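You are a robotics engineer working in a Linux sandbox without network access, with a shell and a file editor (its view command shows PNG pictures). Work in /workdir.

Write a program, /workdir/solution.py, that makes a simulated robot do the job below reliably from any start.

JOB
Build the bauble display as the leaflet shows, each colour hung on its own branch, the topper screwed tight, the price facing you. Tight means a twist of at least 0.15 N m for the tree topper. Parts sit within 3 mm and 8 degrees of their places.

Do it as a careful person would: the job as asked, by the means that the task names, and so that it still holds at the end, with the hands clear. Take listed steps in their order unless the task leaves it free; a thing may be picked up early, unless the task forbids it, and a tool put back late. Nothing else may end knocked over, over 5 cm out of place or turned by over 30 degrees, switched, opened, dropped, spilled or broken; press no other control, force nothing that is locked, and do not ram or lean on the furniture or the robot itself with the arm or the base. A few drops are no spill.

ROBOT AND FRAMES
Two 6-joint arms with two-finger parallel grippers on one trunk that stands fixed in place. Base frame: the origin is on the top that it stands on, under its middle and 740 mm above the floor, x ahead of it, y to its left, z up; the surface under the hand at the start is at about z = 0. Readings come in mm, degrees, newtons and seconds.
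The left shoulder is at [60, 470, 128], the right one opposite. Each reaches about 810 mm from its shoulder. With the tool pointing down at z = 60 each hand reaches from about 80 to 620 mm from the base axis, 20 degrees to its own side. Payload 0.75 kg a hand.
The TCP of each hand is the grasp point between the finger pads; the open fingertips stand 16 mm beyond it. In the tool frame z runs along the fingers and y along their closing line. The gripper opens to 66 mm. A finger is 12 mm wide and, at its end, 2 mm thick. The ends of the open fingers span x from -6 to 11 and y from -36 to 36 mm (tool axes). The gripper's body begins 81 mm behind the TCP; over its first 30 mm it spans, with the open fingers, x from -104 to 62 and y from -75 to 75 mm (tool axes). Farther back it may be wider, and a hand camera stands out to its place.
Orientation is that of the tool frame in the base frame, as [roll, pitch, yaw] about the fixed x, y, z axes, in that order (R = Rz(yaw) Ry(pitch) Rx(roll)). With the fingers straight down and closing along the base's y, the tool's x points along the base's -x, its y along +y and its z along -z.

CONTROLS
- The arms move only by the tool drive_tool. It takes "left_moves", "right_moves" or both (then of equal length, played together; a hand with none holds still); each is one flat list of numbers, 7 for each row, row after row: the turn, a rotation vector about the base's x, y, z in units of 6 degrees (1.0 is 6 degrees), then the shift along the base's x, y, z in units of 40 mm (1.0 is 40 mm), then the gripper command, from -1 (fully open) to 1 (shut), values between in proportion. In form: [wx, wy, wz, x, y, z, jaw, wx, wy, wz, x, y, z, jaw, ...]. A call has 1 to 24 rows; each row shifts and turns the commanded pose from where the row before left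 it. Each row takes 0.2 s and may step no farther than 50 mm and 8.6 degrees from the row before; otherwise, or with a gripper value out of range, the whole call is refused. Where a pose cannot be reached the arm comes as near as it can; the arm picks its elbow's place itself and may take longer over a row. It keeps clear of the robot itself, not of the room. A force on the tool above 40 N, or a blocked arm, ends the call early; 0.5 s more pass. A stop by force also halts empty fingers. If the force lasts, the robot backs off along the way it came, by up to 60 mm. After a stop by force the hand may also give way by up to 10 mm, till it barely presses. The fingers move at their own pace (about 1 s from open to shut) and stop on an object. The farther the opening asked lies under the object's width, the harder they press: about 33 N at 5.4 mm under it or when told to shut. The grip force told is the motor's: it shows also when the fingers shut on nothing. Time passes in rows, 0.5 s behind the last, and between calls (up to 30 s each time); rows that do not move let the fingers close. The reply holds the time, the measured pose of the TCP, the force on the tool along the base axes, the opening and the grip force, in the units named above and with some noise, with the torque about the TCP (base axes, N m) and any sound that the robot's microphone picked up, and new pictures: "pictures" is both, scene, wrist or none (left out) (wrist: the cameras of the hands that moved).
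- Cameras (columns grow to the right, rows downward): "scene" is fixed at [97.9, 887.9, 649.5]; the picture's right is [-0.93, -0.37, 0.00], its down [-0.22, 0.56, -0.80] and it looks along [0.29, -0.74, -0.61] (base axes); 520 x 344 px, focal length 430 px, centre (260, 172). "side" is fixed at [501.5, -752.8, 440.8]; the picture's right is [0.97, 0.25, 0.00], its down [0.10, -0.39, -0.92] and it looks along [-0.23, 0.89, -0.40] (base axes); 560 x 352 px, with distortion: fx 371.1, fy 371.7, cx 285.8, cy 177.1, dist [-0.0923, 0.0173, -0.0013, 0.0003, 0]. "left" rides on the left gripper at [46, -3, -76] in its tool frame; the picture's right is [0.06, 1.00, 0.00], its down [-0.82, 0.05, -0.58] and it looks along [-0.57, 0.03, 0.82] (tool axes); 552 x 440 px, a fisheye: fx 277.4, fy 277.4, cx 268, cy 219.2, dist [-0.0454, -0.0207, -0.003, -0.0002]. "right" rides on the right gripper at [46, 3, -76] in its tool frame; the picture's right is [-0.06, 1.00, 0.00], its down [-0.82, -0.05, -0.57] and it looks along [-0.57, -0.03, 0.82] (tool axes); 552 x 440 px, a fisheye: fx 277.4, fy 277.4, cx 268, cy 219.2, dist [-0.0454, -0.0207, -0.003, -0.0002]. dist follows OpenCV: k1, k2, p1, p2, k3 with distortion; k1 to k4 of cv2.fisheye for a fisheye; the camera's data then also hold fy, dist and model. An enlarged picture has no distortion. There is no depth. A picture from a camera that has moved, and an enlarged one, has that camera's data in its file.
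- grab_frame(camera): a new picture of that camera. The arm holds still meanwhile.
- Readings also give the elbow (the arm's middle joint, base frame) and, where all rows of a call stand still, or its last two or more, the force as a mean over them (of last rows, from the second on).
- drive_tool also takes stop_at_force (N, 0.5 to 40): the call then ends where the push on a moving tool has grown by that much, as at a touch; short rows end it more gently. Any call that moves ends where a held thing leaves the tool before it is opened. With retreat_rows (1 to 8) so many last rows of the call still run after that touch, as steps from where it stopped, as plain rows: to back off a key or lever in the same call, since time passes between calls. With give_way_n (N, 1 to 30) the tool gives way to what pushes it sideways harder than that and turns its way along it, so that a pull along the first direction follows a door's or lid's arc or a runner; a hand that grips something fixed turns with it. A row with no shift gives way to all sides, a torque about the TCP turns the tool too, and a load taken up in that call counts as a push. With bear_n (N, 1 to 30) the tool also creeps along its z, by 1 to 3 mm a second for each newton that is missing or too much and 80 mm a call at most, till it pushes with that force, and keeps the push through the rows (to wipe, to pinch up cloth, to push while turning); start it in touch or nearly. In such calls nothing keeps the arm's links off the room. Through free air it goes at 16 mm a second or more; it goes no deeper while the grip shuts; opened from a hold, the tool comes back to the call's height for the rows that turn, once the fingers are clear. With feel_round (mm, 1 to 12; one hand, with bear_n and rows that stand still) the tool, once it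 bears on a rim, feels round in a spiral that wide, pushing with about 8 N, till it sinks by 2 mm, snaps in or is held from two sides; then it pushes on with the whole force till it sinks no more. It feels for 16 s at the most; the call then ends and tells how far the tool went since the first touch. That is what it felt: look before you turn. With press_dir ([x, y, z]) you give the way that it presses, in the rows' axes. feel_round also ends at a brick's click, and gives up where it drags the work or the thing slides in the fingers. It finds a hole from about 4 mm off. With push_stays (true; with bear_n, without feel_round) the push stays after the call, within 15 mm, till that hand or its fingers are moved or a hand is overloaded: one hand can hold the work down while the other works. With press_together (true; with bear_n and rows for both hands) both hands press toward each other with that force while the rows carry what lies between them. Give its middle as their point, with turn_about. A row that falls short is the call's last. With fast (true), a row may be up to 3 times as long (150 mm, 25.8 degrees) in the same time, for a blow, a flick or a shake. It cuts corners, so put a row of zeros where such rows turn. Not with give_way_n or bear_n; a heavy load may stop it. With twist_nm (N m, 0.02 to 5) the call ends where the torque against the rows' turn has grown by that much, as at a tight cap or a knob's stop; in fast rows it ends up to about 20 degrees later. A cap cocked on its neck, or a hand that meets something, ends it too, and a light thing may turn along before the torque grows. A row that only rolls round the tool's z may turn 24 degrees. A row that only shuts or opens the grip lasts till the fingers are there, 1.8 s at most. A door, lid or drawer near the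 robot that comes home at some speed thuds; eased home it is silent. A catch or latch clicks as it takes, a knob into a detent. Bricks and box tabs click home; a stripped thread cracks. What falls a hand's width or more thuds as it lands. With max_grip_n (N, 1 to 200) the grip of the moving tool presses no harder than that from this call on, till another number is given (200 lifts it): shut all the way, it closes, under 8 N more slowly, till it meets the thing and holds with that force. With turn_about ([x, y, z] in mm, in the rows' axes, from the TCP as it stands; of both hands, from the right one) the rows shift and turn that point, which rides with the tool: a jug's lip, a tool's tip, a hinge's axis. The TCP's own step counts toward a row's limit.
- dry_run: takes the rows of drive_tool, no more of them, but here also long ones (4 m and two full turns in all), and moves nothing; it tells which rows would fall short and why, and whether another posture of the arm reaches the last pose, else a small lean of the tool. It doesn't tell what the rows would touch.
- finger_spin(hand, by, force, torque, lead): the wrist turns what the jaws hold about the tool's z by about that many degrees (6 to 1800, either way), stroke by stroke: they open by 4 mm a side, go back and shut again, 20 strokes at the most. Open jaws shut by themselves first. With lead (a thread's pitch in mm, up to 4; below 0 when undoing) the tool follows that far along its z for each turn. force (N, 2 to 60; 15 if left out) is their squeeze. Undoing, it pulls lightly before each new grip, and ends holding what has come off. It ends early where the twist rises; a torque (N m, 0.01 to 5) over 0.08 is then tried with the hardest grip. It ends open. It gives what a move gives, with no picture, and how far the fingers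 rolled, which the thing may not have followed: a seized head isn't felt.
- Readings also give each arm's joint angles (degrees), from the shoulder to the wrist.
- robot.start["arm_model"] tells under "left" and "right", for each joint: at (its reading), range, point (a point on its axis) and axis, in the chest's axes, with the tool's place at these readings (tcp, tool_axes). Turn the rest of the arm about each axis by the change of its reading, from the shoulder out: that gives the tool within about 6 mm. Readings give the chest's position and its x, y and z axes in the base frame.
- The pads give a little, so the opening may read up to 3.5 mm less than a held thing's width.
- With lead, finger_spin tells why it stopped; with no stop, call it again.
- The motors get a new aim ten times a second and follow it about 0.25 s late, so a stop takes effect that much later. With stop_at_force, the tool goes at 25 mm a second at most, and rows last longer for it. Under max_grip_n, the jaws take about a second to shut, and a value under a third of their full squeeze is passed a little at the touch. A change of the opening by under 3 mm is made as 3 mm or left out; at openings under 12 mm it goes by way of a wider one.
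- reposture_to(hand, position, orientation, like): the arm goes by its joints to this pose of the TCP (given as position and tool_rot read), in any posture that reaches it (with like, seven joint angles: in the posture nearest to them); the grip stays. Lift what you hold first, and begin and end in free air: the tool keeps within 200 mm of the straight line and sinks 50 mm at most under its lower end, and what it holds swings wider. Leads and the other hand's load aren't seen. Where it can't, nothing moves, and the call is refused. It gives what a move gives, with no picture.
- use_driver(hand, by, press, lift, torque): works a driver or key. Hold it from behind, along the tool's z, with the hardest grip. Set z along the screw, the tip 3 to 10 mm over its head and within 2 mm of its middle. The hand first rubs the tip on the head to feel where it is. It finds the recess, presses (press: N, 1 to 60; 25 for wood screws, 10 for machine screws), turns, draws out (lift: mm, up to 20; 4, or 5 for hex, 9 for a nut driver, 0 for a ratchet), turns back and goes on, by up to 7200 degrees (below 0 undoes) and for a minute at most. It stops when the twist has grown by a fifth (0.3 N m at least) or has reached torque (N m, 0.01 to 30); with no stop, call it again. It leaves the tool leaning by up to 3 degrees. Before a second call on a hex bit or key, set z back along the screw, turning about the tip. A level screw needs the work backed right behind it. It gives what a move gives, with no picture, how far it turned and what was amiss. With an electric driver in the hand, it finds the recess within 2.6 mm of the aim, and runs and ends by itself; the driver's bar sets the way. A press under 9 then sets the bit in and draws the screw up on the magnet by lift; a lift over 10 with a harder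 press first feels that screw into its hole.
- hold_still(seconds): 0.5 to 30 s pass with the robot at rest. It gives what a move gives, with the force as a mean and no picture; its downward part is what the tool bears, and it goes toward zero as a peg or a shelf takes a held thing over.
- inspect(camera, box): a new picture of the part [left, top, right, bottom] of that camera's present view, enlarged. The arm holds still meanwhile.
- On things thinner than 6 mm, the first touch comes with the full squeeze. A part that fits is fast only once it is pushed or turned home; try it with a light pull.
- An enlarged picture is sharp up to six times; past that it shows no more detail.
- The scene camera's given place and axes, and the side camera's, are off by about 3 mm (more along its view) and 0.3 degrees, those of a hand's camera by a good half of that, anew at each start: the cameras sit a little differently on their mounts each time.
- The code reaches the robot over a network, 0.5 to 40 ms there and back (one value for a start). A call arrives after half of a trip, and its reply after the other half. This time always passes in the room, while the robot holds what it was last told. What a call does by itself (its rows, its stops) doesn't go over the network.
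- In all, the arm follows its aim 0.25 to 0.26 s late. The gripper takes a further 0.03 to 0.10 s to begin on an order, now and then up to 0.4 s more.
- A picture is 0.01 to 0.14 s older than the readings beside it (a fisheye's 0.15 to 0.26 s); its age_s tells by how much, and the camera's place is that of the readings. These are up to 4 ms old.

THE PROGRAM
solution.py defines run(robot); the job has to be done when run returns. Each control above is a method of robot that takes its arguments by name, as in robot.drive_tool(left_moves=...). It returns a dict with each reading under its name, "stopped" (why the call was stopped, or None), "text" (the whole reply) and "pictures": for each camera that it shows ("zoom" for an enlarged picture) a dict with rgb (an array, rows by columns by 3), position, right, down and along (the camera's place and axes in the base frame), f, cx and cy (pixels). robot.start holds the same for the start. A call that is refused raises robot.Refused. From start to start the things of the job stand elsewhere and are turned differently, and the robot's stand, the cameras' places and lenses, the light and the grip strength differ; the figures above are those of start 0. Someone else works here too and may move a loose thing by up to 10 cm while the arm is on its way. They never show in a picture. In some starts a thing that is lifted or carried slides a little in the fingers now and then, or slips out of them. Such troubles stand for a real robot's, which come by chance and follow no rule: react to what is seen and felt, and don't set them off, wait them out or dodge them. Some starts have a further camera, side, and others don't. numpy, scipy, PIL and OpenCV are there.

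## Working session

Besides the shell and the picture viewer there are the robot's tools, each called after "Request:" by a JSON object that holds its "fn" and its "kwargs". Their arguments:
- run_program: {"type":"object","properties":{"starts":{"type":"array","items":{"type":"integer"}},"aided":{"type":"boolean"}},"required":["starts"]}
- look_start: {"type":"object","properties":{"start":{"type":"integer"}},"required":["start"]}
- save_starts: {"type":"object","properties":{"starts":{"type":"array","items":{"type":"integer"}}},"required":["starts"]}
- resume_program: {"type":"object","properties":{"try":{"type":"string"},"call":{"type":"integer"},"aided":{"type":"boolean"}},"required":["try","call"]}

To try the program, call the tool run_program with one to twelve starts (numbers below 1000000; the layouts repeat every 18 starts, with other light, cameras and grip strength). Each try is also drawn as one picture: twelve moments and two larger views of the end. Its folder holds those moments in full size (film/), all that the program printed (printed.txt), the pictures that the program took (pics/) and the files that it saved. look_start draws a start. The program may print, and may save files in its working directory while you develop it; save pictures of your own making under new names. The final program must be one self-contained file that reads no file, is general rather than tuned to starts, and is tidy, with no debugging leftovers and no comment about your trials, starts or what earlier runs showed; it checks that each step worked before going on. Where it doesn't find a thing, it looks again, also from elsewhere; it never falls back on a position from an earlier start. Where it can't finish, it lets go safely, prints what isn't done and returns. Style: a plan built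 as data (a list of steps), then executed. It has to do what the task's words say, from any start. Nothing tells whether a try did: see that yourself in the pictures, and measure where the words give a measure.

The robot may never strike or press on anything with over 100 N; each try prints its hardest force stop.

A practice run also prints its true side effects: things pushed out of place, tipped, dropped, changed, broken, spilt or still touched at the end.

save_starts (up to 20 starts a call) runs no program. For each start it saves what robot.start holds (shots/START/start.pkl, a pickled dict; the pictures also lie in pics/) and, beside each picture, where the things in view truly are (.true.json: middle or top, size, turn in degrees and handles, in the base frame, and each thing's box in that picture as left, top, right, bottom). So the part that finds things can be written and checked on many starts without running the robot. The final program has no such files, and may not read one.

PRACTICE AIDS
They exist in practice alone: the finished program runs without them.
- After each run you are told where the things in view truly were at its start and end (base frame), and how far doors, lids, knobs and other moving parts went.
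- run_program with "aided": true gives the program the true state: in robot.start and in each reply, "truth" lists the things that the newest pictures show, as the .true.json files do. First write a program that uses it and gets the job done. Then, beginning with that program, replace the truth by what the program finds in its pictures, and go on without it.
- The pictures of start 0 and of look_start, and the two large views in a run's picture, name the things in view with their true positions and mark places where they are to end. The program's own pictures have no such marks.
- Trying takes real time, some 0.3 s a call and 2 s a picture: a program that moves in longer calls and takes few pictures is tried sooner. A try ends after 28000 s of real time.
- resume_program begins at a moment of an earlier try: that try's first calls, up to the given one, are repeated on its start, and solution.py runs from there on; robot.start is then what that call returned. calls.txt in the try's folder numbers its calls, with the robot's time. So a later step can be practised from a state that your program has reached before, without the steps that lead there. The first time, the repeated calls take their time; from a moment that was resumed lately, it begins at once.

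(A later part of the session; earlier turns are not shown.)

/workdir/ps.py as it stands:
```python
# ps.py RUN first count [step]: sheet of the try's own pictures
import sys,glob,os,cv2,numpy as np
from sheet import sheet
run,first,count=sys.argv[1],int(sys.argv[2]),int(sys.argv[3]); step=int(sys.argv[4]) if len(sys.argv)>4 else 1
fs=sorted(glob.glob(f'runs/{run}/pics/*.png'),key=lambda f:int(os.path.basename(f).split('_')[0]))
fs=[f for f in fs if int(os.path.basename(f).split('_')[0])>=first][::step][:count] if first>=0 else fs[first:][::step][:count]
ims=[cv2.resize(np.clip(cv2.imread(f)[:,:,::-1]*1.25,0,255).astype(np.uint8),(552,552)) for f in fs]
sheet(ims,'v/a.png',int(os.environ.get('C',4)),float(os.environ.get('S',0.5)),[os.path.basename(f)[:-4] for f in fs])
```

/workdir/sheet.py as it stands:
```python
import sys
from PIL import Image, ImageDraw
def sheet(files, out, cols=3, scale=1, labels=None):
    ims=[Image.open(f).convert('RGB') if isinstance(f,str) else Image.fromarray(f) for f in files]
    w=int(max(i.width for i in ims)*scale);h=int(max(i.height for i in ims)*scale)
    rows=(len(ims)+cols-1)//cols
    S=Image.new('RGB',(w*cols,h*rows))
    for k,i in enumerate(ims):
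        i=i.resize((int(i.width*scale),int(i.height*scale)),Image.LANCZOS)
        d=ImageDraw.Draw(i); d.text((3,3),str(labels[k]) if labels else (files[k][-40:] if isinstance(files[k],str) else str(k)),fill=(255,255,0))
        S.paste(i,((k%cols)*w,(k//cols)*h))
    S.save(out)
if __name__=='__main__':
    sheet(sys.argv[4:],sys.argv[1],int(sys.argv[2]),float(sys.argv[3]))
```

```bash
cd /workdir && cat src/g_hands.py
```

```text
# ---------------------------------------------------------------- taking and putting down

def strain(arm, tool):
    """Grows as a pose gets awkward: a wrist that is twisted, folded or nearly straight, an elbow that is nearly straight."""
    q = arm.posture(tool)
    if q is None:
        return 99.0
    return abs(q[3]) / 30 + 3 * ramp(abs(q[5]), 90, 165) + 3 * ramp(q[4], 90, 120) + 6 * ramp(abs(q[4]), 25, 5) + 8 * ramp(q[2], 50, 25)


def backed(tool, distance):
    return tool @ pose((0, 0, -distance))


def lowest(tool, opening):
    """The height of the hand's lowest point."""
    return carry(tool, np.vstack([PALM.cloud[:, :3], fingers(round(opening)).cloud[:, :3]]))[:, 2].min()


def standoff(thing, tool):
    """The pose from which the fingers go straight in, with their tips just higher than the thing."""
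    cloud = thing.body.cloud_at(thing.place)
    rise = (cloud[:, 2] + cloud[:, 3]).max() + 12 - carry(tool, PAD)[2]
    return backed(tool, float(np.clip(rise / max(0.3, -tool[2, 2]), 38, 85)))


def choose_grip(cell, arm, thing, grips, onward=None):
    """The best grip to take a thing where it is: with room, a clear view, and unlike those tried before.

    onward(thing, grip) tells the room for what follows.
    """
    room, rated = cell.room(arm, [thing], -12), []
    points = thing.body.cloud[np.linalg.norm(thing.body.cloud[:, :3], axis=1) < 60, :3]
    for flip, grip in product(thing.kind.flips, grips):
        place = thing.place @ flip
        tool = place @ grip.tool
        if lowest(tool, grip.opening) < 0:
            continue
        gap = arm.spare([tool, standoff(thing, tool), shifted(tool, [0, 0, 40])], room, grip.opening)
        if gap > 1 and onward:
            gap = min(gap, onward(thing, grip))
        if gap > 1:
            camera = backed(tool, 25) @ arm.mount
            view = in_sight(camera[:3, 3], carry(place, points), [(*part, 1.0) for part in cell.cover(camera, thing, place)]).mean()
            stale = sum(ramp(np.linalg.norm(difference(tool, tried)[3:]), 45, 0) for tried in thing.tried)
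            rated.append((min(gap, 12) + 12 * view - 5 * stale - strain(arm, tool) / 2 - 0.002 * len(rated), grip, place))
    if not rated:
        return None
    _, grip, thing.place = max(rated, key=lambda entry: entry[0])
    return grip


def take(cell, arm, thing, grip):
    """One attempt to take a thing. Tells whether the hand has it; if not, its place is known anew."""
    known, arm.grip, arm.opening = thing.place, grip, grip.opening
    start = standoff(thing, known @ grip.tool)
    arm.travel(start, cell.room(arm))
    thing.tried.append(start)
    for doubt, moved, back, within in ((min(24, 3 + 7 * len(thing.tried)), 12, 14, 3), (4, 20, 0, 1.8)):
        if not cell.see(arm, thing, doubt):
            break
        if np.linalg.norm(difference(thing.place, known) * [1, 1, 1, 2, 2, 0.5]) > moved:
            thing.tried.pop()
            arm.retrace()
            return False
        if np.linalg.norm(arm.settle(backed(thing.place @ grip.tool, back), within=within)) > within + 4:
            note("BLOCKED", difference(arm.tool, backed(thing.place @ grip.tool, back)))
            break
    else:
        if lift(cell, arm, thing):
            return True
    arm.move(start)
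    cell.find_again(thing, arm, known[:3, 3])
    return False


def lift(cell, arm, thing):
    """Shuts the hand on a thing and lifts it. Tells whether it came along; if not, the hand is open again."""
    place, tool = thing.place, thing.place @ arm.grip.tool
    arm.close()
    note("take", thing.name, carry(tool, PAD) - carry(arm.tool, PAD), arm.width)
    if not arm.pinches():
        arm.open_to(arm.grip.opening)
        return False
    if np.linalg.norm(difference(place, thing.home) * [1, 1, 1, 5, 5, 1]) < 20:
        thing.home = place
    arm.held, arm.taken, arm.trace = thing, place, []
    thing.in_hand, thing.place = inverse(arm.tool) @ place, None
    arm.move(shifted(tool, [0, 0, 40]), 10)
    if not (cell.see_in_hand(arm) or arm.width > 0.3):
        arm.move(tool, 10)
        arm.release(place)
    arm.trace = []
    return arm.held is thing


def check_grip(cell, arm, picture=None):
    if not (arm.pinches() and cell.see_in_hand(arm, picture)):
        raise BadGrip(arm)


def pick(cell, arm, thing, grips, onward=None):
    """Takes a thing by the best of some grips. Tells False where none of them will do."""
    for _ in range(6):
        grip = choose_grip(cell, arm, thing, grips, onward)
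        if grip is None:
            return False
        if take(cell, arm, thing, grip):
            return True
    raise Trouble("the %s hand does not get hold of the %s" % (arm.side, thing.name))


def let_go(arm, place, back=45, opening=None):
    """Opens the hand on a thing that has come to some place, and draws it back along the fingers."""
    arm.release(place, opening)
    arm.trace = []
    arm.move(backed(arm.tool, back), 10)
    arm.trace = []


def handy_place(cell, arm, rest, grips):
    """A pose on the bare table, or None, at which an arm can rest what it holds in some way, and the left hand can take it well."""
    thing, left, rated = arm.held, cell.left, []
    room, later = cell.room(arm, [left], -50), cell.room(left, [cell.right], -50)
    grips = [grip for grip in grips if lowest(rest @ grip.tool, grip.opening) > 0]
    if not grips or lowest(rest @ inverse(thing.in_hand), arm.grip.opening) < -3:
        return None

    def ease(hand, tool, room):
        return min(20, hand.spare([tool, backed(tool, 45), shifted(tool, [0, 0, 40])], room, arm.grip.opening)) - 2 * strain(hand, tool)

    for x, y, turned in product(range(170, 460, 30), range(-200, 330, 30), spun(20, rest)):
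        place = shifted(turned, [x, y, 0])
        cost = strain(arm, place @ inverse(thing.in_hand)) + np.hypot(x - 230, y - 60) / 150
        gap = min(room.gaps(thing.body, place)) if cost < 8 else 0
        if gap > 10:
            tools = sorted((place @ grip.tool for grip in grips[::1 + len(grips) // 12]), key=lambda tool: strain(left, tool))[:4]
            rated.append((cost + strain(left, tools[0]) - gap / 6, place, tools))
    best = (0, None)
    for _, place, tools in sorted(rated, key=lambda entry: entry[0])[:150]:
        rating = min(ease(arm, place @ inverse(thing.in_hand), room), max(ease(left, tool, later) for tool in tools))
        best = (rating, place) if rating > best[0] + 2 else best
    return best[1]


def from_above(place):
    """The grips on a ball at some place in which the fingers point downward and close about level."""
    return [grip for grip in Bauble.loose_grips if place[2] @ grip.tool[:, 2] < -0.62 and abs(place[2] @ grip.tool[:, 1]) < 0.25]


def clear_of_hook(grip):
    wire = np.c_[WIRE, np.where(WIRE[:, 2] < HOOK[0, 2], 7, 1)]
    return min(fingers(width).gap(grip.tool, wire) for width in (grip.span, grip.opening)) > 3


def nesting(cell, thing):
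    """For a bauble that the left hand holds by its ball, a function of its pose in the hand.

    It tells how near to upright the hand can leave it in its seat in the tray, in degrees, and in which pose.
    """
    arm, home, room = cell.left, thing.home, cell.room(cell.left, [thing])
    tools = np.array([tool for grip in from_above(home) for tool in [home @ grip.tool]
                      if arm.spare([tool, backed(tool, 45), shifted(tool, [0, 0, 40])], room, grip.opening) > 3])

    def best(in_hand):
        places = tools.reshape(-1, 4, 4) @ in_hand
        costs = [np.linalg.norm(difference(place, home)[3:] * [1, 1, 0.3]) for place in places]
        return next(((costs[k], places[k]) for k in np.argsort(costs) if min(room.gaps(thing.body, places[k])) > 3), (np.inf, home))

    return best


def resting_place(cell, arm):
    """Where to leave what a hand holds: in the tray that it came from, else standing on the table, else lying there as it lay."""
    thing, kind = arm.held, arm.held.kind
    if arm.grip in Bauble.loose_grips:
        return pose(thing.home[:3, 3], nesting(cell, thing)(thing.in_hand)[1][:3, :3])
    if isinstance(kind, (Bauble, Tag)):
        return thing.home
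    for rest, grips in ((kind.standing[0], kind.grips), (pose(R=arm.taken[:3, :3]), kind.loose_grips)):
        cloud = kind.body.cloud_at(rest)
        place = handy_place(cell, arm, shifted(rest, [0, 0, -(cloud[:, 2] - cloud[:, 3]).min()]), grips)
        if place is not None:
            return place
    raise Trouble("there is no room to put down the " + thing.name)


def put_down(cell, arm):
    thing, arm.held.goal, place = arm.held, None, resting_place(cell, arm)
    note("dry", arm.side[0], thing.name, place[:2, 3].round(), round(heading(place[:, 0])), round(lean(place)))
    arm.travel(shifted(place, [0, 0, 35]) @ inverse(thing.in_hand), cell.room(arm))
    cell.see_in_hand(arm)
    arm.settle(shifted(place, [0, 0, 5]) @ inverse(thing.in_hand), within=2)
    arm.move(shifted(place, [0, 0, -1.5]) @ inverse(thing.in_hand), 3, free=False)
    let_go(arm, place)
    if isinstance(thing.kind, Bauble):
        cell.find_again(thing, arm, place[:3, 3])


def stand_up(cell, thing):
    """Takes a bauble by its ball and sets it in the tray, as upright as one grip allows. Tells whether it could."""
    best = nesting(cell, thing)
    costs = {grip: best(inverse(grip.tool))[0] for grip in from_above(thing.place) if clear_of_hook(grip)}
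    for worst in (8, 16, 30, 45, 60, 80, 100):
        if pick(cell, cell.left, thing, [grip for grip in costs if costs[grip] < worst]):
            put_down(cell, cell.left)
            return True
    return False


def relay(cell, thing):
    """Has either hand put a thing where the left one can take it well. Tells whether one could."""
    if isinstance(thing.kind, Bauble):
        return stand_up(cell, thing)
    hands = ((cell.right, cell.left), (cell.left, cell.right))[::1 if thing.place[1, 3] < 50 else -1]
    for grips, (arm, other) in product((thing.kind.loose_grips, thing.kind.lying_grips), hands):
        cell.park(other)
        if pick(cell, arm, thing, grips):
            put_down(cell, arm)
            cell.park(cell.right)
            thing.tried = []
            return True
    return False


def fetch(cell, name, onward=None):
    """Gets a loose thing of some name into the left hand, unless it has one, and tells which."""
    left = cell.left
    for _ in range(6):
        if left.held or any(pick(cell, left, thing, thing.kind.grips, onward) for thing in cell.loose(name)):
            return left.held
        if not any(relay(cell, thing) for thing in cell.loose(name)):
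            break
    raise Trouble("there is no room to take the " + name)
```

```bash
cd /workdir && cat src/h_post.py; cat res.py; cat mk.sh
```

```text
# ---------------------------------------------------------------- onto the post

# Where the stud is felt for after each look at it: millimetres ahead of the hand, and to its side.
SEARCH = [[(0, 0), (0, 0)], [(0, 0), (1.6, 0), (-1.6, 0)], [(0, 1.6), (0, -1.6), (3.5, 0), (-3.5, 0)], [(0, 0), (0, 3.5), (0, -3.5)]]


def above_stud(thing, base, yaw, height, in_hand=None):
    """The tool's pose that has the held thing on the post's axis, its underside at a height over the stud."""
    return base @ upright(0, 0, STUD_TOP + height + thing.kind.half, yaw) @ inverse(thing.in_hand if in_hand is None else in_hand)


def choose_yaw(cell, thing, seat, in_hand, extra=(0,)):
    """The turn about the post at which the left hand has most room from the stud down to the seat, or None."""
    arm, room, rated = cell.left, cell.room(cell.left, [thing]), []
    for symmetry in thing.kind.symmetries:
        yaw = heading((seat @ symmetry)[:, 0])
        heights = np.linspace(10, seat[2, 3] - thing.kind.half - STUD_TOP, 5)
        tools = [above_stud(thing, cell.base, yaw + more, height, in_hand) for height in heights for more in extra]
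        gap = arm.spare(tools + [backed(tools[-1], 45)], room, arm.grip.opening)
        if gap > 0:
            rated.append((min(gap, 12) - max(strain(arm, tool) for tool in tools), yaw))
    return max(rated)[1] if rated else None


def sight(cell, tools, points):
    """Pictures of the held thing and of some points, from some poses of the left hand, with the thing's pose renewed."""
    arm, thing, pictures, seen = cell.left, cell.left.held, [], []
    for tool in tools:
        arm.move(tool(thing)) if pictures else arm.travel(tool(thing), cell.room(arm))
        pictures.append(cell.close_up(arm, thing, arm.tool @ thing.in_hand, [points]))
        seen.append(cell.see_in_hand(arm, pictures[-1]))
        pictures[-1].cover.append((thing.body.shapes, inverse(arm.mount) @ thing.in_hand, 0.5))
    if not (arm.pinches() and any(seen)):
        raise BadGrip(arm)
    return pictures


def sight_post(cell, yaw):
    """The base's pose as the left hand finds it by the post's top, from either side of it."""
    tools = [lambda thing, aside=aside: above_stud(thing, cell.base, yaw, 10) @ pose((0, aside, 0)) for aside in (18, -18)]
    pictures = sight(cell, tools, carry(cell.base, [(0, 0, POST_TOP - 35)]))
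    top, fitted = pose((0, 0, POST_TOP)), [(other.body.shapes, other.place) for other in cell.things if other.seat is not None]
    base, fit = best_fit(pictures, POST.shapes, cell.base, play(cell.base, cell.base @ top, [4, 4, 2, 0.4, 0.4, 0.5]), fitted, 60, 0.8)
    note("post", pictures, fit, base @ top, cell.base @ top)
    if np.mean(fit.support) < 0.45:
        raise Trouble("the post is not where it was")
    return base


def try_stud(arm, base, yaw, depth):
    """Lowers the held thing over the stud. Tells whether it went on; if not, it is lifted again."""
    thing = arm.held
    mouth = carry(thing.in_hand, (0, 0, -thing.kind.half))
    arm.move(above_stud(thing, base, yaw, 8), 6)
    arm.settle(above_stud(thing, base, yaw, 3), mouth, 1.2)
    arm.move(above_stud(thing, base, yaw, -depth), 3, free=False, rest=1)
    note("stud", carry(inverse(base) @ arm.tool, mouth) - [0, 0, STUD_TOP], arm.cell.reply["left_contact_force"])
    if carry(inverse(base) @ arm.tool, mouth)[2] < STUD_TOP - 0.45 * depth:
        return True
    arm.move(above_stud(thing, base, yaw, 14), 5, free=False)
    return False


def onto_stud(cell, name, seat, depth):
    """Fetches a part and lowers it some way over the stud. Tells the part, its turn, and the base's pose as it was found."""
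    arm, thing = cell.left, fetch(cell, name)
    yaw = choose_yaw(cell, thing, seat, thing.in_hand)
    if yaw is None:
        raise BadGrip(arm)
    thing.goal = upright(0, 0, seat[2, 3], yaw)
    for offsets in SEARCH:
        seen = sight_post(cell, yaw)
        for ahead, aside in offsets:
            base = shifted(seen, rot_z(heading(arm.tool[:, 2])) @ (ahead, aside, 0))
            if try_stud(arm, base, yaw, depth):
                return thing, yaw, base
    raise Trouble("the %s does not go onto the stud" % name)


def slide_on(cell, name, seat):
    """Puts a sleeve or a branch on the post and carries it down to its seat."""
    arm = cell.left
    thing, yaw, base = onto_stud(cell, name, seat, 10)

    def lag(height, turned):
        tool = above_stud(thing, base, yaw + turned, height)
        arm.move(tool, 4, free=False, rest=1)
        note("down", height, turned, difference(arm.tool, tool), cell.reply["left_contact_force"], cell.reply["stopped"])
        return arm.tool[2, 3] - tool[2, 3]

    bottom = seat[2, 3] - thing.kind.half - STUD_TOP + 1
    for height in np.linspace(max(bottom, -25), bottom, 2 + int((-25 - bottom) / 40)):
        if not any(lag(height, turned) < allowed for turned, allowed in ((0, 4), (2, 4), (-2, 4), (0, 7), (4, 7), (-4, 7), (0, 12))):
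            raise Trouble("the %s sticks on the post" % name)
    let_go(arm, base @ thing.goal)
    if not cell.see(arm, thing, 6) or abs(carry(inverse(base), thing.place[:3, 3])[2] - seat[2, 3]) > 4:
        raise Trouble("the %s is not on its seat" % name)
    cell.seat(thing)


def swing(arm, axis, start, end, stride, **options):
    """Takes a hand round an upright axis, with its grip, from one turn to another."""
    postures = [arm.q]
    for yaw in np.linspace(start, end, 2 + int(abs(end - start) / 8))[1:]:
        postures.append(arm.posture(axis @ upright(0, 0, 0, yaw) @ arm.grip.tool, postures[-1]))
        if postures[-1] is None:
            raise Trouble("the %s hand cannot reach round the post" % arm.side)
    arm.follow(postures[1:], stride, **options)


def overstretched(cell):
    """Whether the left arm would be nearly straight, or too short, to bring a bauble round the far ends of the lower branches."""
    ends = (upright(155, 16, 75, -90), upright(16, 131, 125, 180))
    postures = [cell.left.posture(cell.base @ upright(0, 0, 0, drift) @ end @ Bauble.grips[0].tool) for end in ends for drift in (0, -5)]
    return any(q is None or q[2] < 38 for q in postures)


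def turn_base(cell, branch, by):
    """Turns the base by a branch's hub. The pads give, so it may follow only part of the way."""
    arm = cell.left
    arm.grip = choose_grip(cell, arm, branch, branch.kind.deep_grips)
    if arm.grip is None:
        raise Trouble("there is no room to turn the base")
    arm.opening = arm.grip.opening
    arm.travel(backed(branch.place @ arm.grip.tool, 45), cell.room(arm))
    if not cell.see(arm, branch, 6):
        raise Trouble("the %s is not where it was" % branch.name)
    arm.settle(branch.place @ arm.grip.tool)
    arm.close()
    swing(arm, branch.place, 0, by, 4, free=False, rest=2)
    arm.drive([arm.trail.aim(arm.read)])
    note("turned", difference(arm.tool @ inverse(arm.grip.tool), branch.place), arm.width)
    arm.open_to(arm.grip.opening)
    arm.move(backed(arm.tool, 50), 10)
    arm.trace = []
    cell.move_base(cell.base @ upright(0, 0, 0, 0.7 * by))
    cell.follow_base()


def square_up(cell, name, most):
    """Where the base stands too far askew for the arm's reach, turns it toward the robot, by so many degrees at most."""
    goal = heading(cell.base[:, 0]) - np.clip(wrap(heading(cell.base[:, 0]) + 88), -most, most)
    for _ in range(4):
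        by = wrap(goal - heading(cell.base[:, 0]))
        if abs(by) > 4 and overstretched(cell):
            turn_base(cell, cell.fitted(name), by + 3 * np.sign(by))
full.py = whole PLAN (src/y_plan.py); pics.pkl now jpeg. t33.py = offline bauble feasibility. dry.py works on full.py
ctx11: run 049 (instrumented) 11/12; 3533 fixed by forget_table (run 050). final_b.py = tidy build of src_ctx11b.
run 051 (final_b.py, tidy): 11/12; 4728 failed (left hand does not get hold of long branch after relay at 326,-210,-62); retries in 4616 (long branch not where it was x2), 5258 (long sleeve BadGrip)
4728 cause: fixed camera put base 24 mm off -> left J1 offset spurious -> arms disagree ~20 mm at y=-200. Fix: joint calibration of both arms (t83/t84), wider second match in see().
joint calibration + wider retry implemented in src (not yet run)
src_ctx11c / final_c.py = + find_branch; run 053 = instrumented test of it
RES=('049_start3533','s7'); UPTO=11
def run(robot):
    robot=Rec(robot)
    try:
        c=restore(robot,*RES); n=0 if RES[1]=='ready' else int(RES[1][1:])
        if n==0: c.leaflet = pose((max(0, c.loose("price tag")[0].place[0, 3] + 40 - LEAFLET.low[0]), 0, 0))
        del PLAN[UPTO:]; build(c,list(PLAN[n:]))
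    except Exception: print(traceback.format_exc()[-700:])
    finally: save(robot)
#!/bin/bash
# mk.sh [experiment.py]
if [ -n "$1" ]; then cat src/_head.py src/[a-y]_*.py exp_common.py $1 > solution.py; else cat src/_head.py src/[a-z]_*.py | grep -vE '^\s*(note|mark)\(' | python tidy.py > solution.py; fi
python -c "import ast;ast.parse(open('solution.py').read())"
```

```bash
cd /workdir && grep -v "drive_tool\|inspect\|hold_still" runs/054_start8206/calls.txt | head -60; ls runs/054_start8206/pics | grep -v zoom | head -40;  ls runs/054_start8206/pics | sort -n | tail -3
```

```text
2 1.6 s grab_frame
239 337.7 s grab_frame
834 1259.6 s grab_frame
1295 1857.0 s grab_frame
1296 1857.1 s grab_frame
1558 2220.9 s grab_frame
1559 2221.1 s grab_frame
1866 2670.4 s grab_frame
1867 2670.6 s grab_frame
2113 3013.2 s grab_frame
2114 3013.4 s grab_frame
2484 3528.9 s grab_frame
2485 3529.0 s grab_frame
000_left.json
000_left.png
000_right.json
000_right.png
000_scene.json
000_scene.png
000_side.json
000_side.png
002_side.json
002_side.png
1363_side.json
1363_side.png
1364_scene.json
1364_scene.png
1629_side.json
1629_side.png
1630_scene.json
1630_scene.png
1940_side.json
1940_side.png
1941_scene.json
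1941_scene.png
2189_side.json
2189_side.png
2190_scene.json
2190_scene.png
2563_side.json
2563_side.png
2564_scene.json
2564_scene.png
275_side.json
275_side.png
894_side.json
894_side.png
2820_zoom.png
2824_zoom.json
2824_zoom.png
```

```bash
cd /workdir && C=6 S=0.4 python ps.py 054_start8206 1010 30 1
```

```text
(no output)
```

View /workdir/v/a.png

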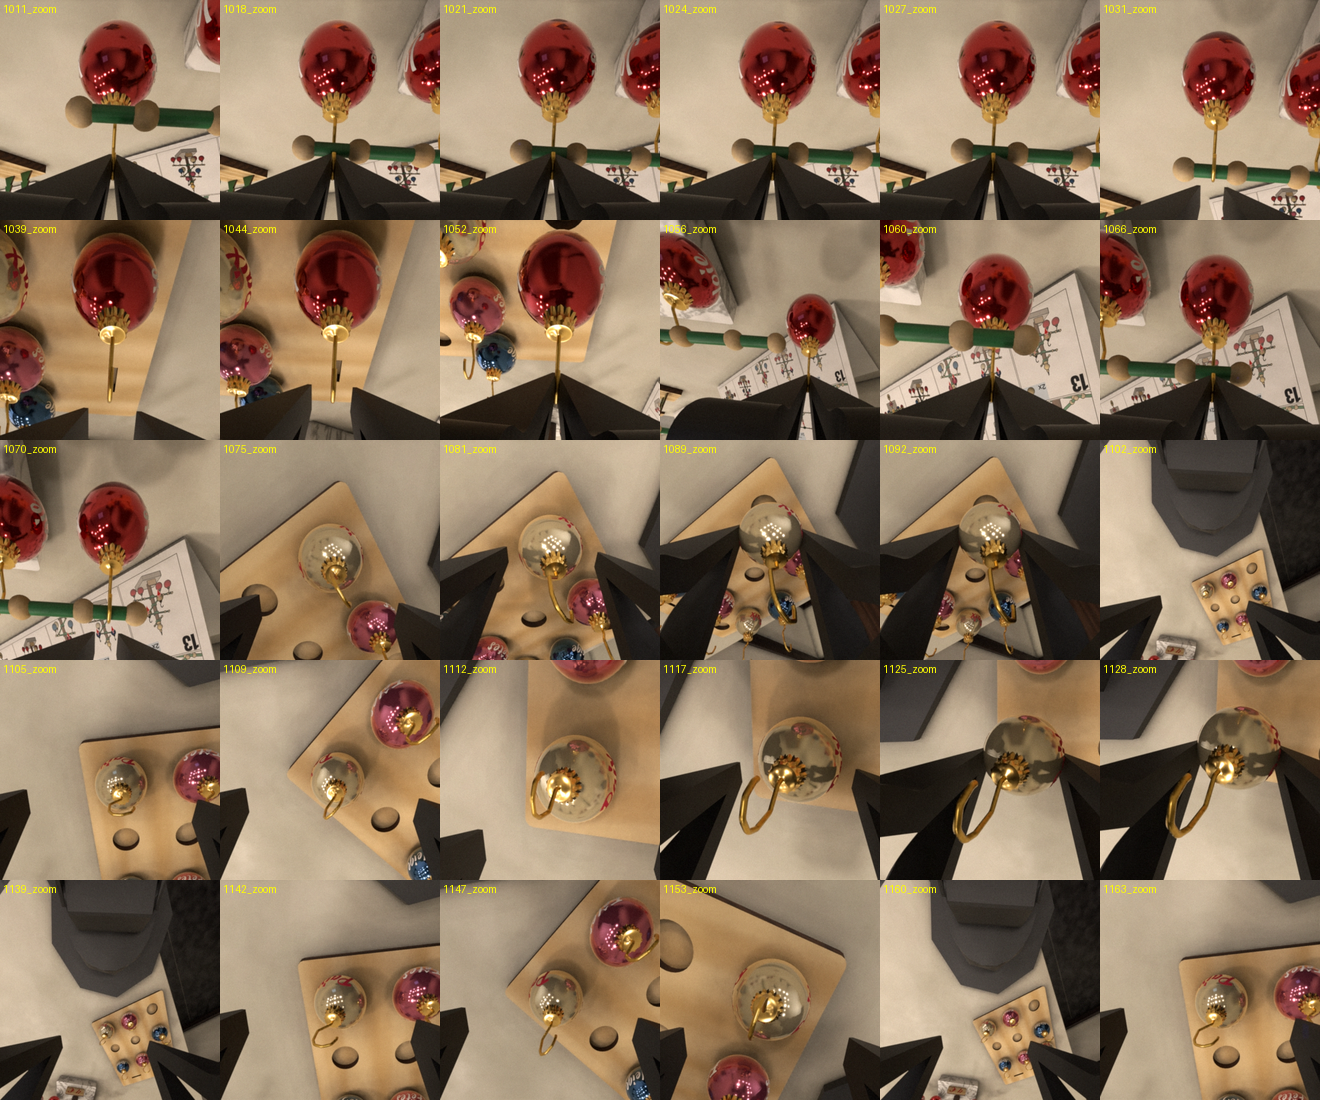

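```bash
cd /workdir
cat src/f_cell.py
```

```text
# ---------------------------------------------------------------- the robot at its table

TRUNK = Body([Rod((0, 0, 0), (0, 0, 900), 50)])
LEAFLET = Body([Solid([(x + 0.53 * z, y, z) for x in (518, 700) for y in (-140, 400) for z in (0, 280)])], 40)
MIDDLE, TALLEST = np.array([380.0, 100.0, 0.0]), 95.0
UNSURVEYED = Body([block((200, -800, 0), (800, -340, 88))], 40)
PARKED = {"left": pose((230, 400, 260), pointing(-20, 10)), "right": pose((230, -280, 250), pointing(20, 10))}
SURVEY = {"left": [((360, 410), 0), ((340, 400), -55), ((230, 220), -50), ((400, 280), -30), ((290, 60), -55), ((450, 50), -60)],
          "right": [((290, -190), 45), ((460, -200), 50), ((400, -90), 75), ((330, 30), 65)]}
FRINGE = {"left": [((110, 120), -90), ((100, 290), -90), ((180, 500), 0)], "right": [((120, -130), 90)]}


class Cell:
    def __init__(self, robot):
        self.robot, self.reply = robot, robot.start
        self.left, self.right = Arm(self, "left"), Arm(self, "right")
        self.things = [Thing(name, kind) for name, kind, count in KIT for _ in range(count)]
        self.base, self.leaflet = None, pose()
        cameras = robot.start["pictures"]
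        self.fixed = sorted({"scene", "side"} & set(cameras), key=lambda name: np.linalg.norm(cameras[name]["position"] - MIDDLE))

    def call(self, control, **arguments):
        try:
            reply = getattr(self.robot, control)(**arguments)
        except self.robot.Refused as refusal:
            raise Trouble("the robot has refused a call: %s" % refusal) from refusal
        if "left_position" in reply:
            self.reply = reply
            for arm in (self.left, self.right):
                arm.read = read_joints(arm.side, reply)
        return reply

    def loose(self, name):
        """The things of some name that are still to be fitted, the nearest to the left arm first."""
        things = [thing for thing in self.things if thing.name == name and thing.seat is None and thing.place is not None]
        return sorted(things, key=lambda thing: np.linalg.norm(thing.place[:3, 3] - SHOULDER["left"]))

    def fitted(self, name):
        return next(thing for thing in self.things if thing.name == name and thing.seat is not None)

    def room(self, arm, without=(), floor=0.0):
        """As long as a thing is lost, the whole table counts as covered with things."""
        other = self.right if arm is self.left else self.left
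        clouds = [TRUNK.cloud] + ([] if other in without else [other.cloud()])
        clouds += [thing.body.cloud_at(thing.place) for thing in self.things
                   if thing.place is not None and thing not in without]
        slabs = [(LEAFLET, self.leaflet), (UNSURVEYED, pose())]
        if self.base is not None:
            slabs += [] if SLAB in without else [(SLAB, self.base)]
            clouds += [] if POST in without else [POST.cloud_at(self.base)]
        return Room(TALLEST if any(thing.lost for thing in self.things) else floor, slabs, clouds)

    def go_and_see(self, arm, point, distances, azimuths, tilts, spare=25, above=0.1):
        """Takes the first of some views of a point that the arm can get to, and opens empty fingers out of the way."""
        room = self.room(arm)
        for azimuth, distance, tilt in product(azimuths, distances, tilts):
            tool = arm.view(point, distance, azimuth, tilt, above)
            if arm.spare([tool], room, WIDEST, arm.load) > spare:
                arm.travel(tool, room)
                if not arm.held and arm.opening < WIDEST:
                    arm.open_to(WIDEST)
                return True
        return False

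    def rise(self):
        """Lifts both hands straight up, above the post if they can."""
        for arm in (self.left, self.right):
            lifts = [z for z in np.arange(10, STUD_TOP + 45 - arm.tool[2, 3], 10)
                     if arm.straight(arm.tool, shifted(arm.tool, [0, 0, z + 15]), arm.q)]
            if lifts:
                arm.move(shifted(arm.tool, [0, 0, lifts[-1]]), 25)

    def park(self, arm):
        if np.linalg.norm(difference(arm.tool, PARKED[arm.side])) > 15:
            arm.travel(PARKED[arm.side], self.room(arm))

    def move_base(self, place):
        """Stands the base, with all that has been fitted to it, at a new place."""
        self.base = upright(*place[:2, 3], 0, heading(place[:, 0]))
        for thing in self.things:
            if thing.seat is not None:
                thing.place = self.base @ thing.seat

    def seat(self, thing):
        """Notes that a thing has got to its goal."""
        thing.seat, thing.place, thing.goal, thing.tried = thing.goal, self.base @ thing.goal, None, []

    def base_in(self, picture, yaw):
        """The base's pose, turned by about some yaw, from a wide picture: the post is a tall line on a white block."""
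        feet = np.array(list(product(np.arange(200, 560, 3.0), np.arange(-200, 400, 3.0), [0])))
        clad = max([BASE_TOP] + [thing.seat[2, 3] + thing.kind.half for thing in self.things if thing.seat is not None and thing.kind.half])

        def seen(materials, points):
            uv = picture.project(carry(inverse(picture.camera), (feet[:, None] + points).reshape(-1, 3)))
            return sample(cv2.GaussianBlur(sum(map(picture.material, materials)), (0, 0), 1.0), uv.reshape(len(feet), -1, 2))

        line = np.linspace((0, 0, 35), (0, 0, 280), 30)
        post = np.where(line[:, 2] > clad, seen(["brass"], line), seen(["brown", "green"], line)).mean(1)
        foot = feet[(post * (0.2 + seen(["marble"], ring(50, BASE_TOP, 12)).mean(1))).argmax()]
        shapes = SLAB.shapes + (POST.shapes if clad == BASE_TOP else [])
        fits = [fit_body([picture], shapes, upright(*foot, yaw + more), [8, 8, 3, 0.3, 0.3, 10], slide=10) for more in range(-45, 45, 15)]
        place, fit = max(fits, key=lambda found: found[1].support[0])
        note("base in", fit, place[:2, 3], heading(place[:, 0]))
        return upright(*place[:2, 3], 0, yaw + wrap(heading(place[:, 0]) - yaw, 90)) if fit.support[0] > 0.4 else None

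    def spot_base(self, cameras):
        """The base's rough pose from the first of some cameras that shows it, or None."""
        for camera in cameras:
            data = self.call("grab_frame", camera=camera)["pictures"][camera]
            place = self.base_in(Picture(data, table_tint(data["rgb"])), -90 if self.base is None else heading(self.base[:, 0]))
            if place is not None:
                return place

    def view_base(self, arm, turns, tilt, spread, spare=25, margin=45):
        """Looks at the base from one of some sides. Tells the picture, the base's pose in it and the fit, or None."""
        azimuths = heading(self.base[:3, 3] - SHOULDER[arm.side]) + np.array(turns)
        if not self.go_and_see(arm, carry(self.base, (0, 0, 130)), (310, 350, 280, 400), azimuths, (tilt, tilt / 2), spare):
            return None
        picture = arm.zoom(carry(self.base, np.vstack([rectangle(65, 65, 0), rectangle(65, 65, BASE_TOP), [(0, 0, STUD_TOP)]])), margin)
        cover = [(thing.body.shapes, thing.place) for thing in self.things if thing.seat is not None]
        cover += [(arm.held.body.shapes, arm.tool @ arm.held.in_hand)] if arm.held else []
        seen, fit = fit_body([picture], SLAB.shapes + POST.shapes, self.base, spread, cover,
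                             slide=70, turns=range(-6, 7, 3), reaches=(14, 10, 6, 4, 2.5, 2))
        note("view base", [picture], fit, difference(seen, self.base))
        return (picture, seen, fit) if fit.support[0] > 0.55 else None

    def follow_base(self):
        """Finds the base anew, as it may have been moved."""
        rough = self.spot_base(self.fixed)
        if rough is not None and np.linalg.norm(difference(rough, self.base) * [1, 1, 0, 0, 0, 3]) > 35:
            self.move_base(rough)
        for turned, tilt in ((-30, 10), (30, 30), (0, 20)):
            view = self.view_base(self.left, (turned, turned / 2), tilt, [20, 20, 1.5, 0.3, 0.3, 6])
            if view:
                return self.move_base(view[1])
            for picture in self.overview(self.left, self.base[:2, 3], heading(self.base[:3, 3] - SHOULDER["left"]) + turned, 260):
                rough = self.base_in(picture, heading(self.base[:, 0]))
                self.move_base(self.base if rough is None else rough)
        raise Trouble("the base is nowhere to be seen")

    def calibrate(self, arm, turns, rough):
        """Has an arm look at the base from some sides, with some tilts."""
        arm.calibrate_mount()
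        for turned, tilt in turns:
            view = self.view_base(arm, turned * np.array([1, 0.8, 0.6, 0.4]), tilt, [20, 20, 20, 4, 4, 4],
                                  25 if arm.views else 33, 20 if len(arm.views) > 1 else 45)
            if view is None:
                continue
            picture, seen, fit = view
            doubt = np.linalg.inv(fit.information) + np.diag([0.5] * 3 + [0.08] * 3) ** 2
            arm.views.append((arm.read, picture.camera, seen, np.linalg.cholesky(np.linalg.inv(doubt)).T))
            self.adjust(rough)
        if len(arm.views) < 3:
            raise Trouble("the %s camera does not see the base well" % arm.side)

    def adjust(self, rough):
        """Finds the base's place near a rough one, and both arms' joint offsets and camera mounts, from all their views."""
        spread = np.r_[12, 12, 5, np.tile(np.repeat([3.0, 0.7, 0.2], [6, 3, 3]), 2)]

        def adopt(x):
            self.base = nudged(rough, np.r_[x[:2], 0, 0, 0, x[2]])
            for arm, part in zip((self.left, self.right), np.split(x[3:].copy(), 2)):
                arm.offsets, arm.mount = part[:6], nudged(arm.seen_mount, part[6:])

        def misses(x):
            adopt(x)
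            return np.hstack([self.left.misses(self.base), self.right.misses(self.base), x / spread])

        adopt(least_squares(misses, np.zeros(len(spread)), loss="soft_l1", f_scale=2.5).x)

    def cover(self, camera, thing, place):
        """What may stand between a camera and a thing at some place."""
        sight = Rod(camera[:3, 3], place[:3, 3], 70)
        bodies = [(other.body, other.place) for other in self.things if other.place is not None and other is not thing]
        bodies += [(arm.held.body, arm.tool @ arm.held.in_hand) for arm in (self.left, self.right) if arm.held not in (None, thing)]
        bodies += [(POST, self.base), (SLAB, self.base)]
        return [(body.shapes, at) for body, at in bodies if sight.distance(body.cloud_at(at)[:, :3]).min() < 0]

    def overview(self, arm, spot, azimuth, radius=150):
        """A wide picture of the table round a spot, as a list that is empty where the arm can't get there."""
        point = np.array([*spot, 20.0])
        if not self.go_and_see(arm, point, (340, 300, 380), azimuth + np.array([0, -15, 15, -30, 30]), (0, 12), 20, 0.28):
            return []
        return [arm.zoom(point + np.vstack([ring(radius, 0, 8), ring(60, 80, 8)]), 2)]

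    def survey(self, arm, turned=0, fringe=False):
        views = SURVEY[arm.side] + (FRINGE[arm.side] if fringe else [])
        return [picture for spot, azimuth in views for picture in self.overview(arm, spot, azimuth + turned)]

    def forget_table(self):
        """Has the parts on the bare table looked for anew: a thing that was moved may have pushed them, and lie in their places."""
        for thing in self.things:
            if thing.seat is None and thing.goal is None and not isinstance(thing.kind, (Bauble, Tag)):
                thing.place = None

    def find_all(self, pictures, fallen=False):
        """Finds every loose thing whose place isn't known, with more views as long as one is missing."""
        more = product((25, -25, 0), (self.left, self.right))
        while True:
            recognise(pictures, self.things, fallen=fallen)
            missing = [thing.name for thing in self.things if thing.lost]
            if not missing:
                return
            turned, arm = next(more, (None, None))
            if arm is None:
                raise Lost("not found: " + ", ".join(missing))
            if turned < 0 and arm is self.left:
                self.forget_table()
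            pictures = self.survey(arm, turned, fallen)
            self.park(arm)

    def prepare(self):
        """Calibrates both arms on the base and finds all the parts. The leaflet can stand no nearer than the tray's far edge."""
        for thing in self.things:
            thing.place = None
        self.left.views, self.right.views = [], []
        self.rise()
        self.base = rough = self.spot_base(self.fixed + ["left", "right"])
        if rough is None:
            raise Trouble("the base is nowhere to be seen")
        self.park(self.right)
        self.calibrate(self.left, [(0, 20), (-45, 5), (-40, 30), (45, 30), (50, 5)], rough)
        self.park(self.left)
        self.calibrate(self.right, [(0, 20), (-35, 25), (35, 5), (30, 35), (-15, 35)], rough)
        pictures = []
        for arm in (self.right, self.left):
            pictures += self.survey(arm)
            self.park(arm)
        self.find_all(pictures)
        for thing in self.things:
            thing.home = thing.place
        self.leaflet = pose((max(0, self.loose("price tag")[0].place[0, 3] + 40 - LEAFLET.low[0]), 0, 0))

    def find_again(self, thing, arm, spot):
        """Looks for a thing that isn't where it was: first round a spot, then everywhere."""
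        thing.place = thing.seat = thing.goal = None
        for turned in (0, 40, -40):
            if thing.lost:
                recognise(self.overview(arm, spot[:2], heading(spot - SHOULDER[arm.side]) + turned, 190), self.things, fallen=True)
        if thing.lost:
            self.park(arm)
            self.find_all([], fallen=True)
        note("FOUND", thing.name, thing.place[:3, 3], lean(thing.place))
        if isinstance(thing.kind, Bauble) or lean(thing.place) > 3:
            self.study(thing)

    def study(self, thing):
        """Finds how high a thing lies and how it is turned, which may be any way, from two close views."""
        arm, centre, pictures = self.left, thing.place[:3, 3], []
        for turned in (20, -20):
            azimuths = heading(centre - SHOULDER["left"]) + turned * np.array([1, 2, 3, 0.4])
            if self.go_and_see(arm, centre, (200, 250, 300, 360), azimuths, (0, 20), 12, 0.25):
                pictures.append(arm.zoom(centre + np.vstack([ring(70, -15, 8), ring(40, 60, 8)]), 5))
        cover = [part for picture in pictures for part in self.cover(picture.camera, thing, thing.place)]
        if pictures and isinstance(thing.kind, Bauble):
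            thing.place = fit_hook(pictures, thing, cover)
        elif pictures:
            thing.place = best_fit(pictures, thing.body.shapes, thing.place, [6, 6, 8, 3, 3, 10], cover, 40, 0.75)[0]
        note("study", pictures, thing.place[:3, 3], lean(thing.place))

    def match(self, picture, thing, place, spread, doubt, turns=(0,), least=0.55):
        """The pose of a thing that lies within some millimetres of a guess, or None where too little of its outline shows."""
        scale = picture.f / np.linalg.norm(place[:3, 3] - picture.camera[:3, 3])
        found, fit = fit_body([picture], thing.body.shapes, place, spread, self.cover(picture.camera, thing, place),
                              slide=doubt * scale * (doubt > 2), turns=turns, reaches=(14, 10, 6, 4, 2.5, 2))
        note("match", thing.name, picture, fit, found, place, spread, doubt)
        return found if fit.counts[0] > 15 and fit.support[0] > least * thing.kind.crisp else None

    def close_up(self, arm, thing, place, also=()):
        near = thing.body.cloud[:, :3]
        points = carry(place, near[np.linalg.norm(near, axis=1) < 85])
        return arm.zoom(np.vstack([points, points.mean(0) + ring(35, 0, 4), *also]), 25)

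    def see(self, arm, thing, doubt=10.0):
        """Renews the place of a thing from where the arm stands. Tells whether it is there."""
        found = self.match(self.close_up(arm, thing, thing.place), thing, thing.place, [doubt / 2, doubt / 2, 2, 0.8, 0.8, doubt], doubt)
        if found is not None:
            thing.place = found
        return found is not None

    def miss_of(self, thing, seat, turns=(0, 40, -40)):
        """Goes and sees how far a thing is off a seat on the base. Tells None where it isn't there."""
        arm, place = self.left, self.base @ seat
        for turned in turns:
            azimuths = heading(self.base[:3, 1]) + turned + np.array([0, -15, 15, -30, 30])
            if self.go_and_see(arm, carry(place, (0, 0, 20)), (180, 210, 240, 280), azimuths, (20, 10, 40), 12, 0.2):
                found = self.match(self.close_up(arm, thing, place), thing, place, [3, 3, 3, 6, 6, 3], 8, range(-16, 17, 4))
                if found is not None:
                    return difference(found, place)

    def see_in_hand(self, arm, picture=None):
        """Renews the pose of the held thing, which can slide and swivel between the pads. Tells whether it is there."""
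        thing, tool, pad = arm.held, arm.tool, pose(PAD)
        slip = difference(inverse(pad) @ thing.in_hand @ arm.grip.tool @ pad, pose()) * [1, 0, 1, 0, 1, 0]
        place = tool @ nudged(pad, slip) @ inverse(arm.grip.tool @ pad)
        picture = picture or self.close_up(arm, thing, place)
        for slide, doubt, least in ((thing.kind.slide, 0, 0.9), (3, 0, 0.7), (3, 12, 0.6), (3, 0, 0.4)):
            found = self.match(picture, thing, place, play(place, tool @ pad, [slide, 0.4, slide, 0.8, 4, 0.8]), doubt, least=least)
            if found is not None:
                thing.in_hand = inverse(tool) @ found
                return True
        return False
```

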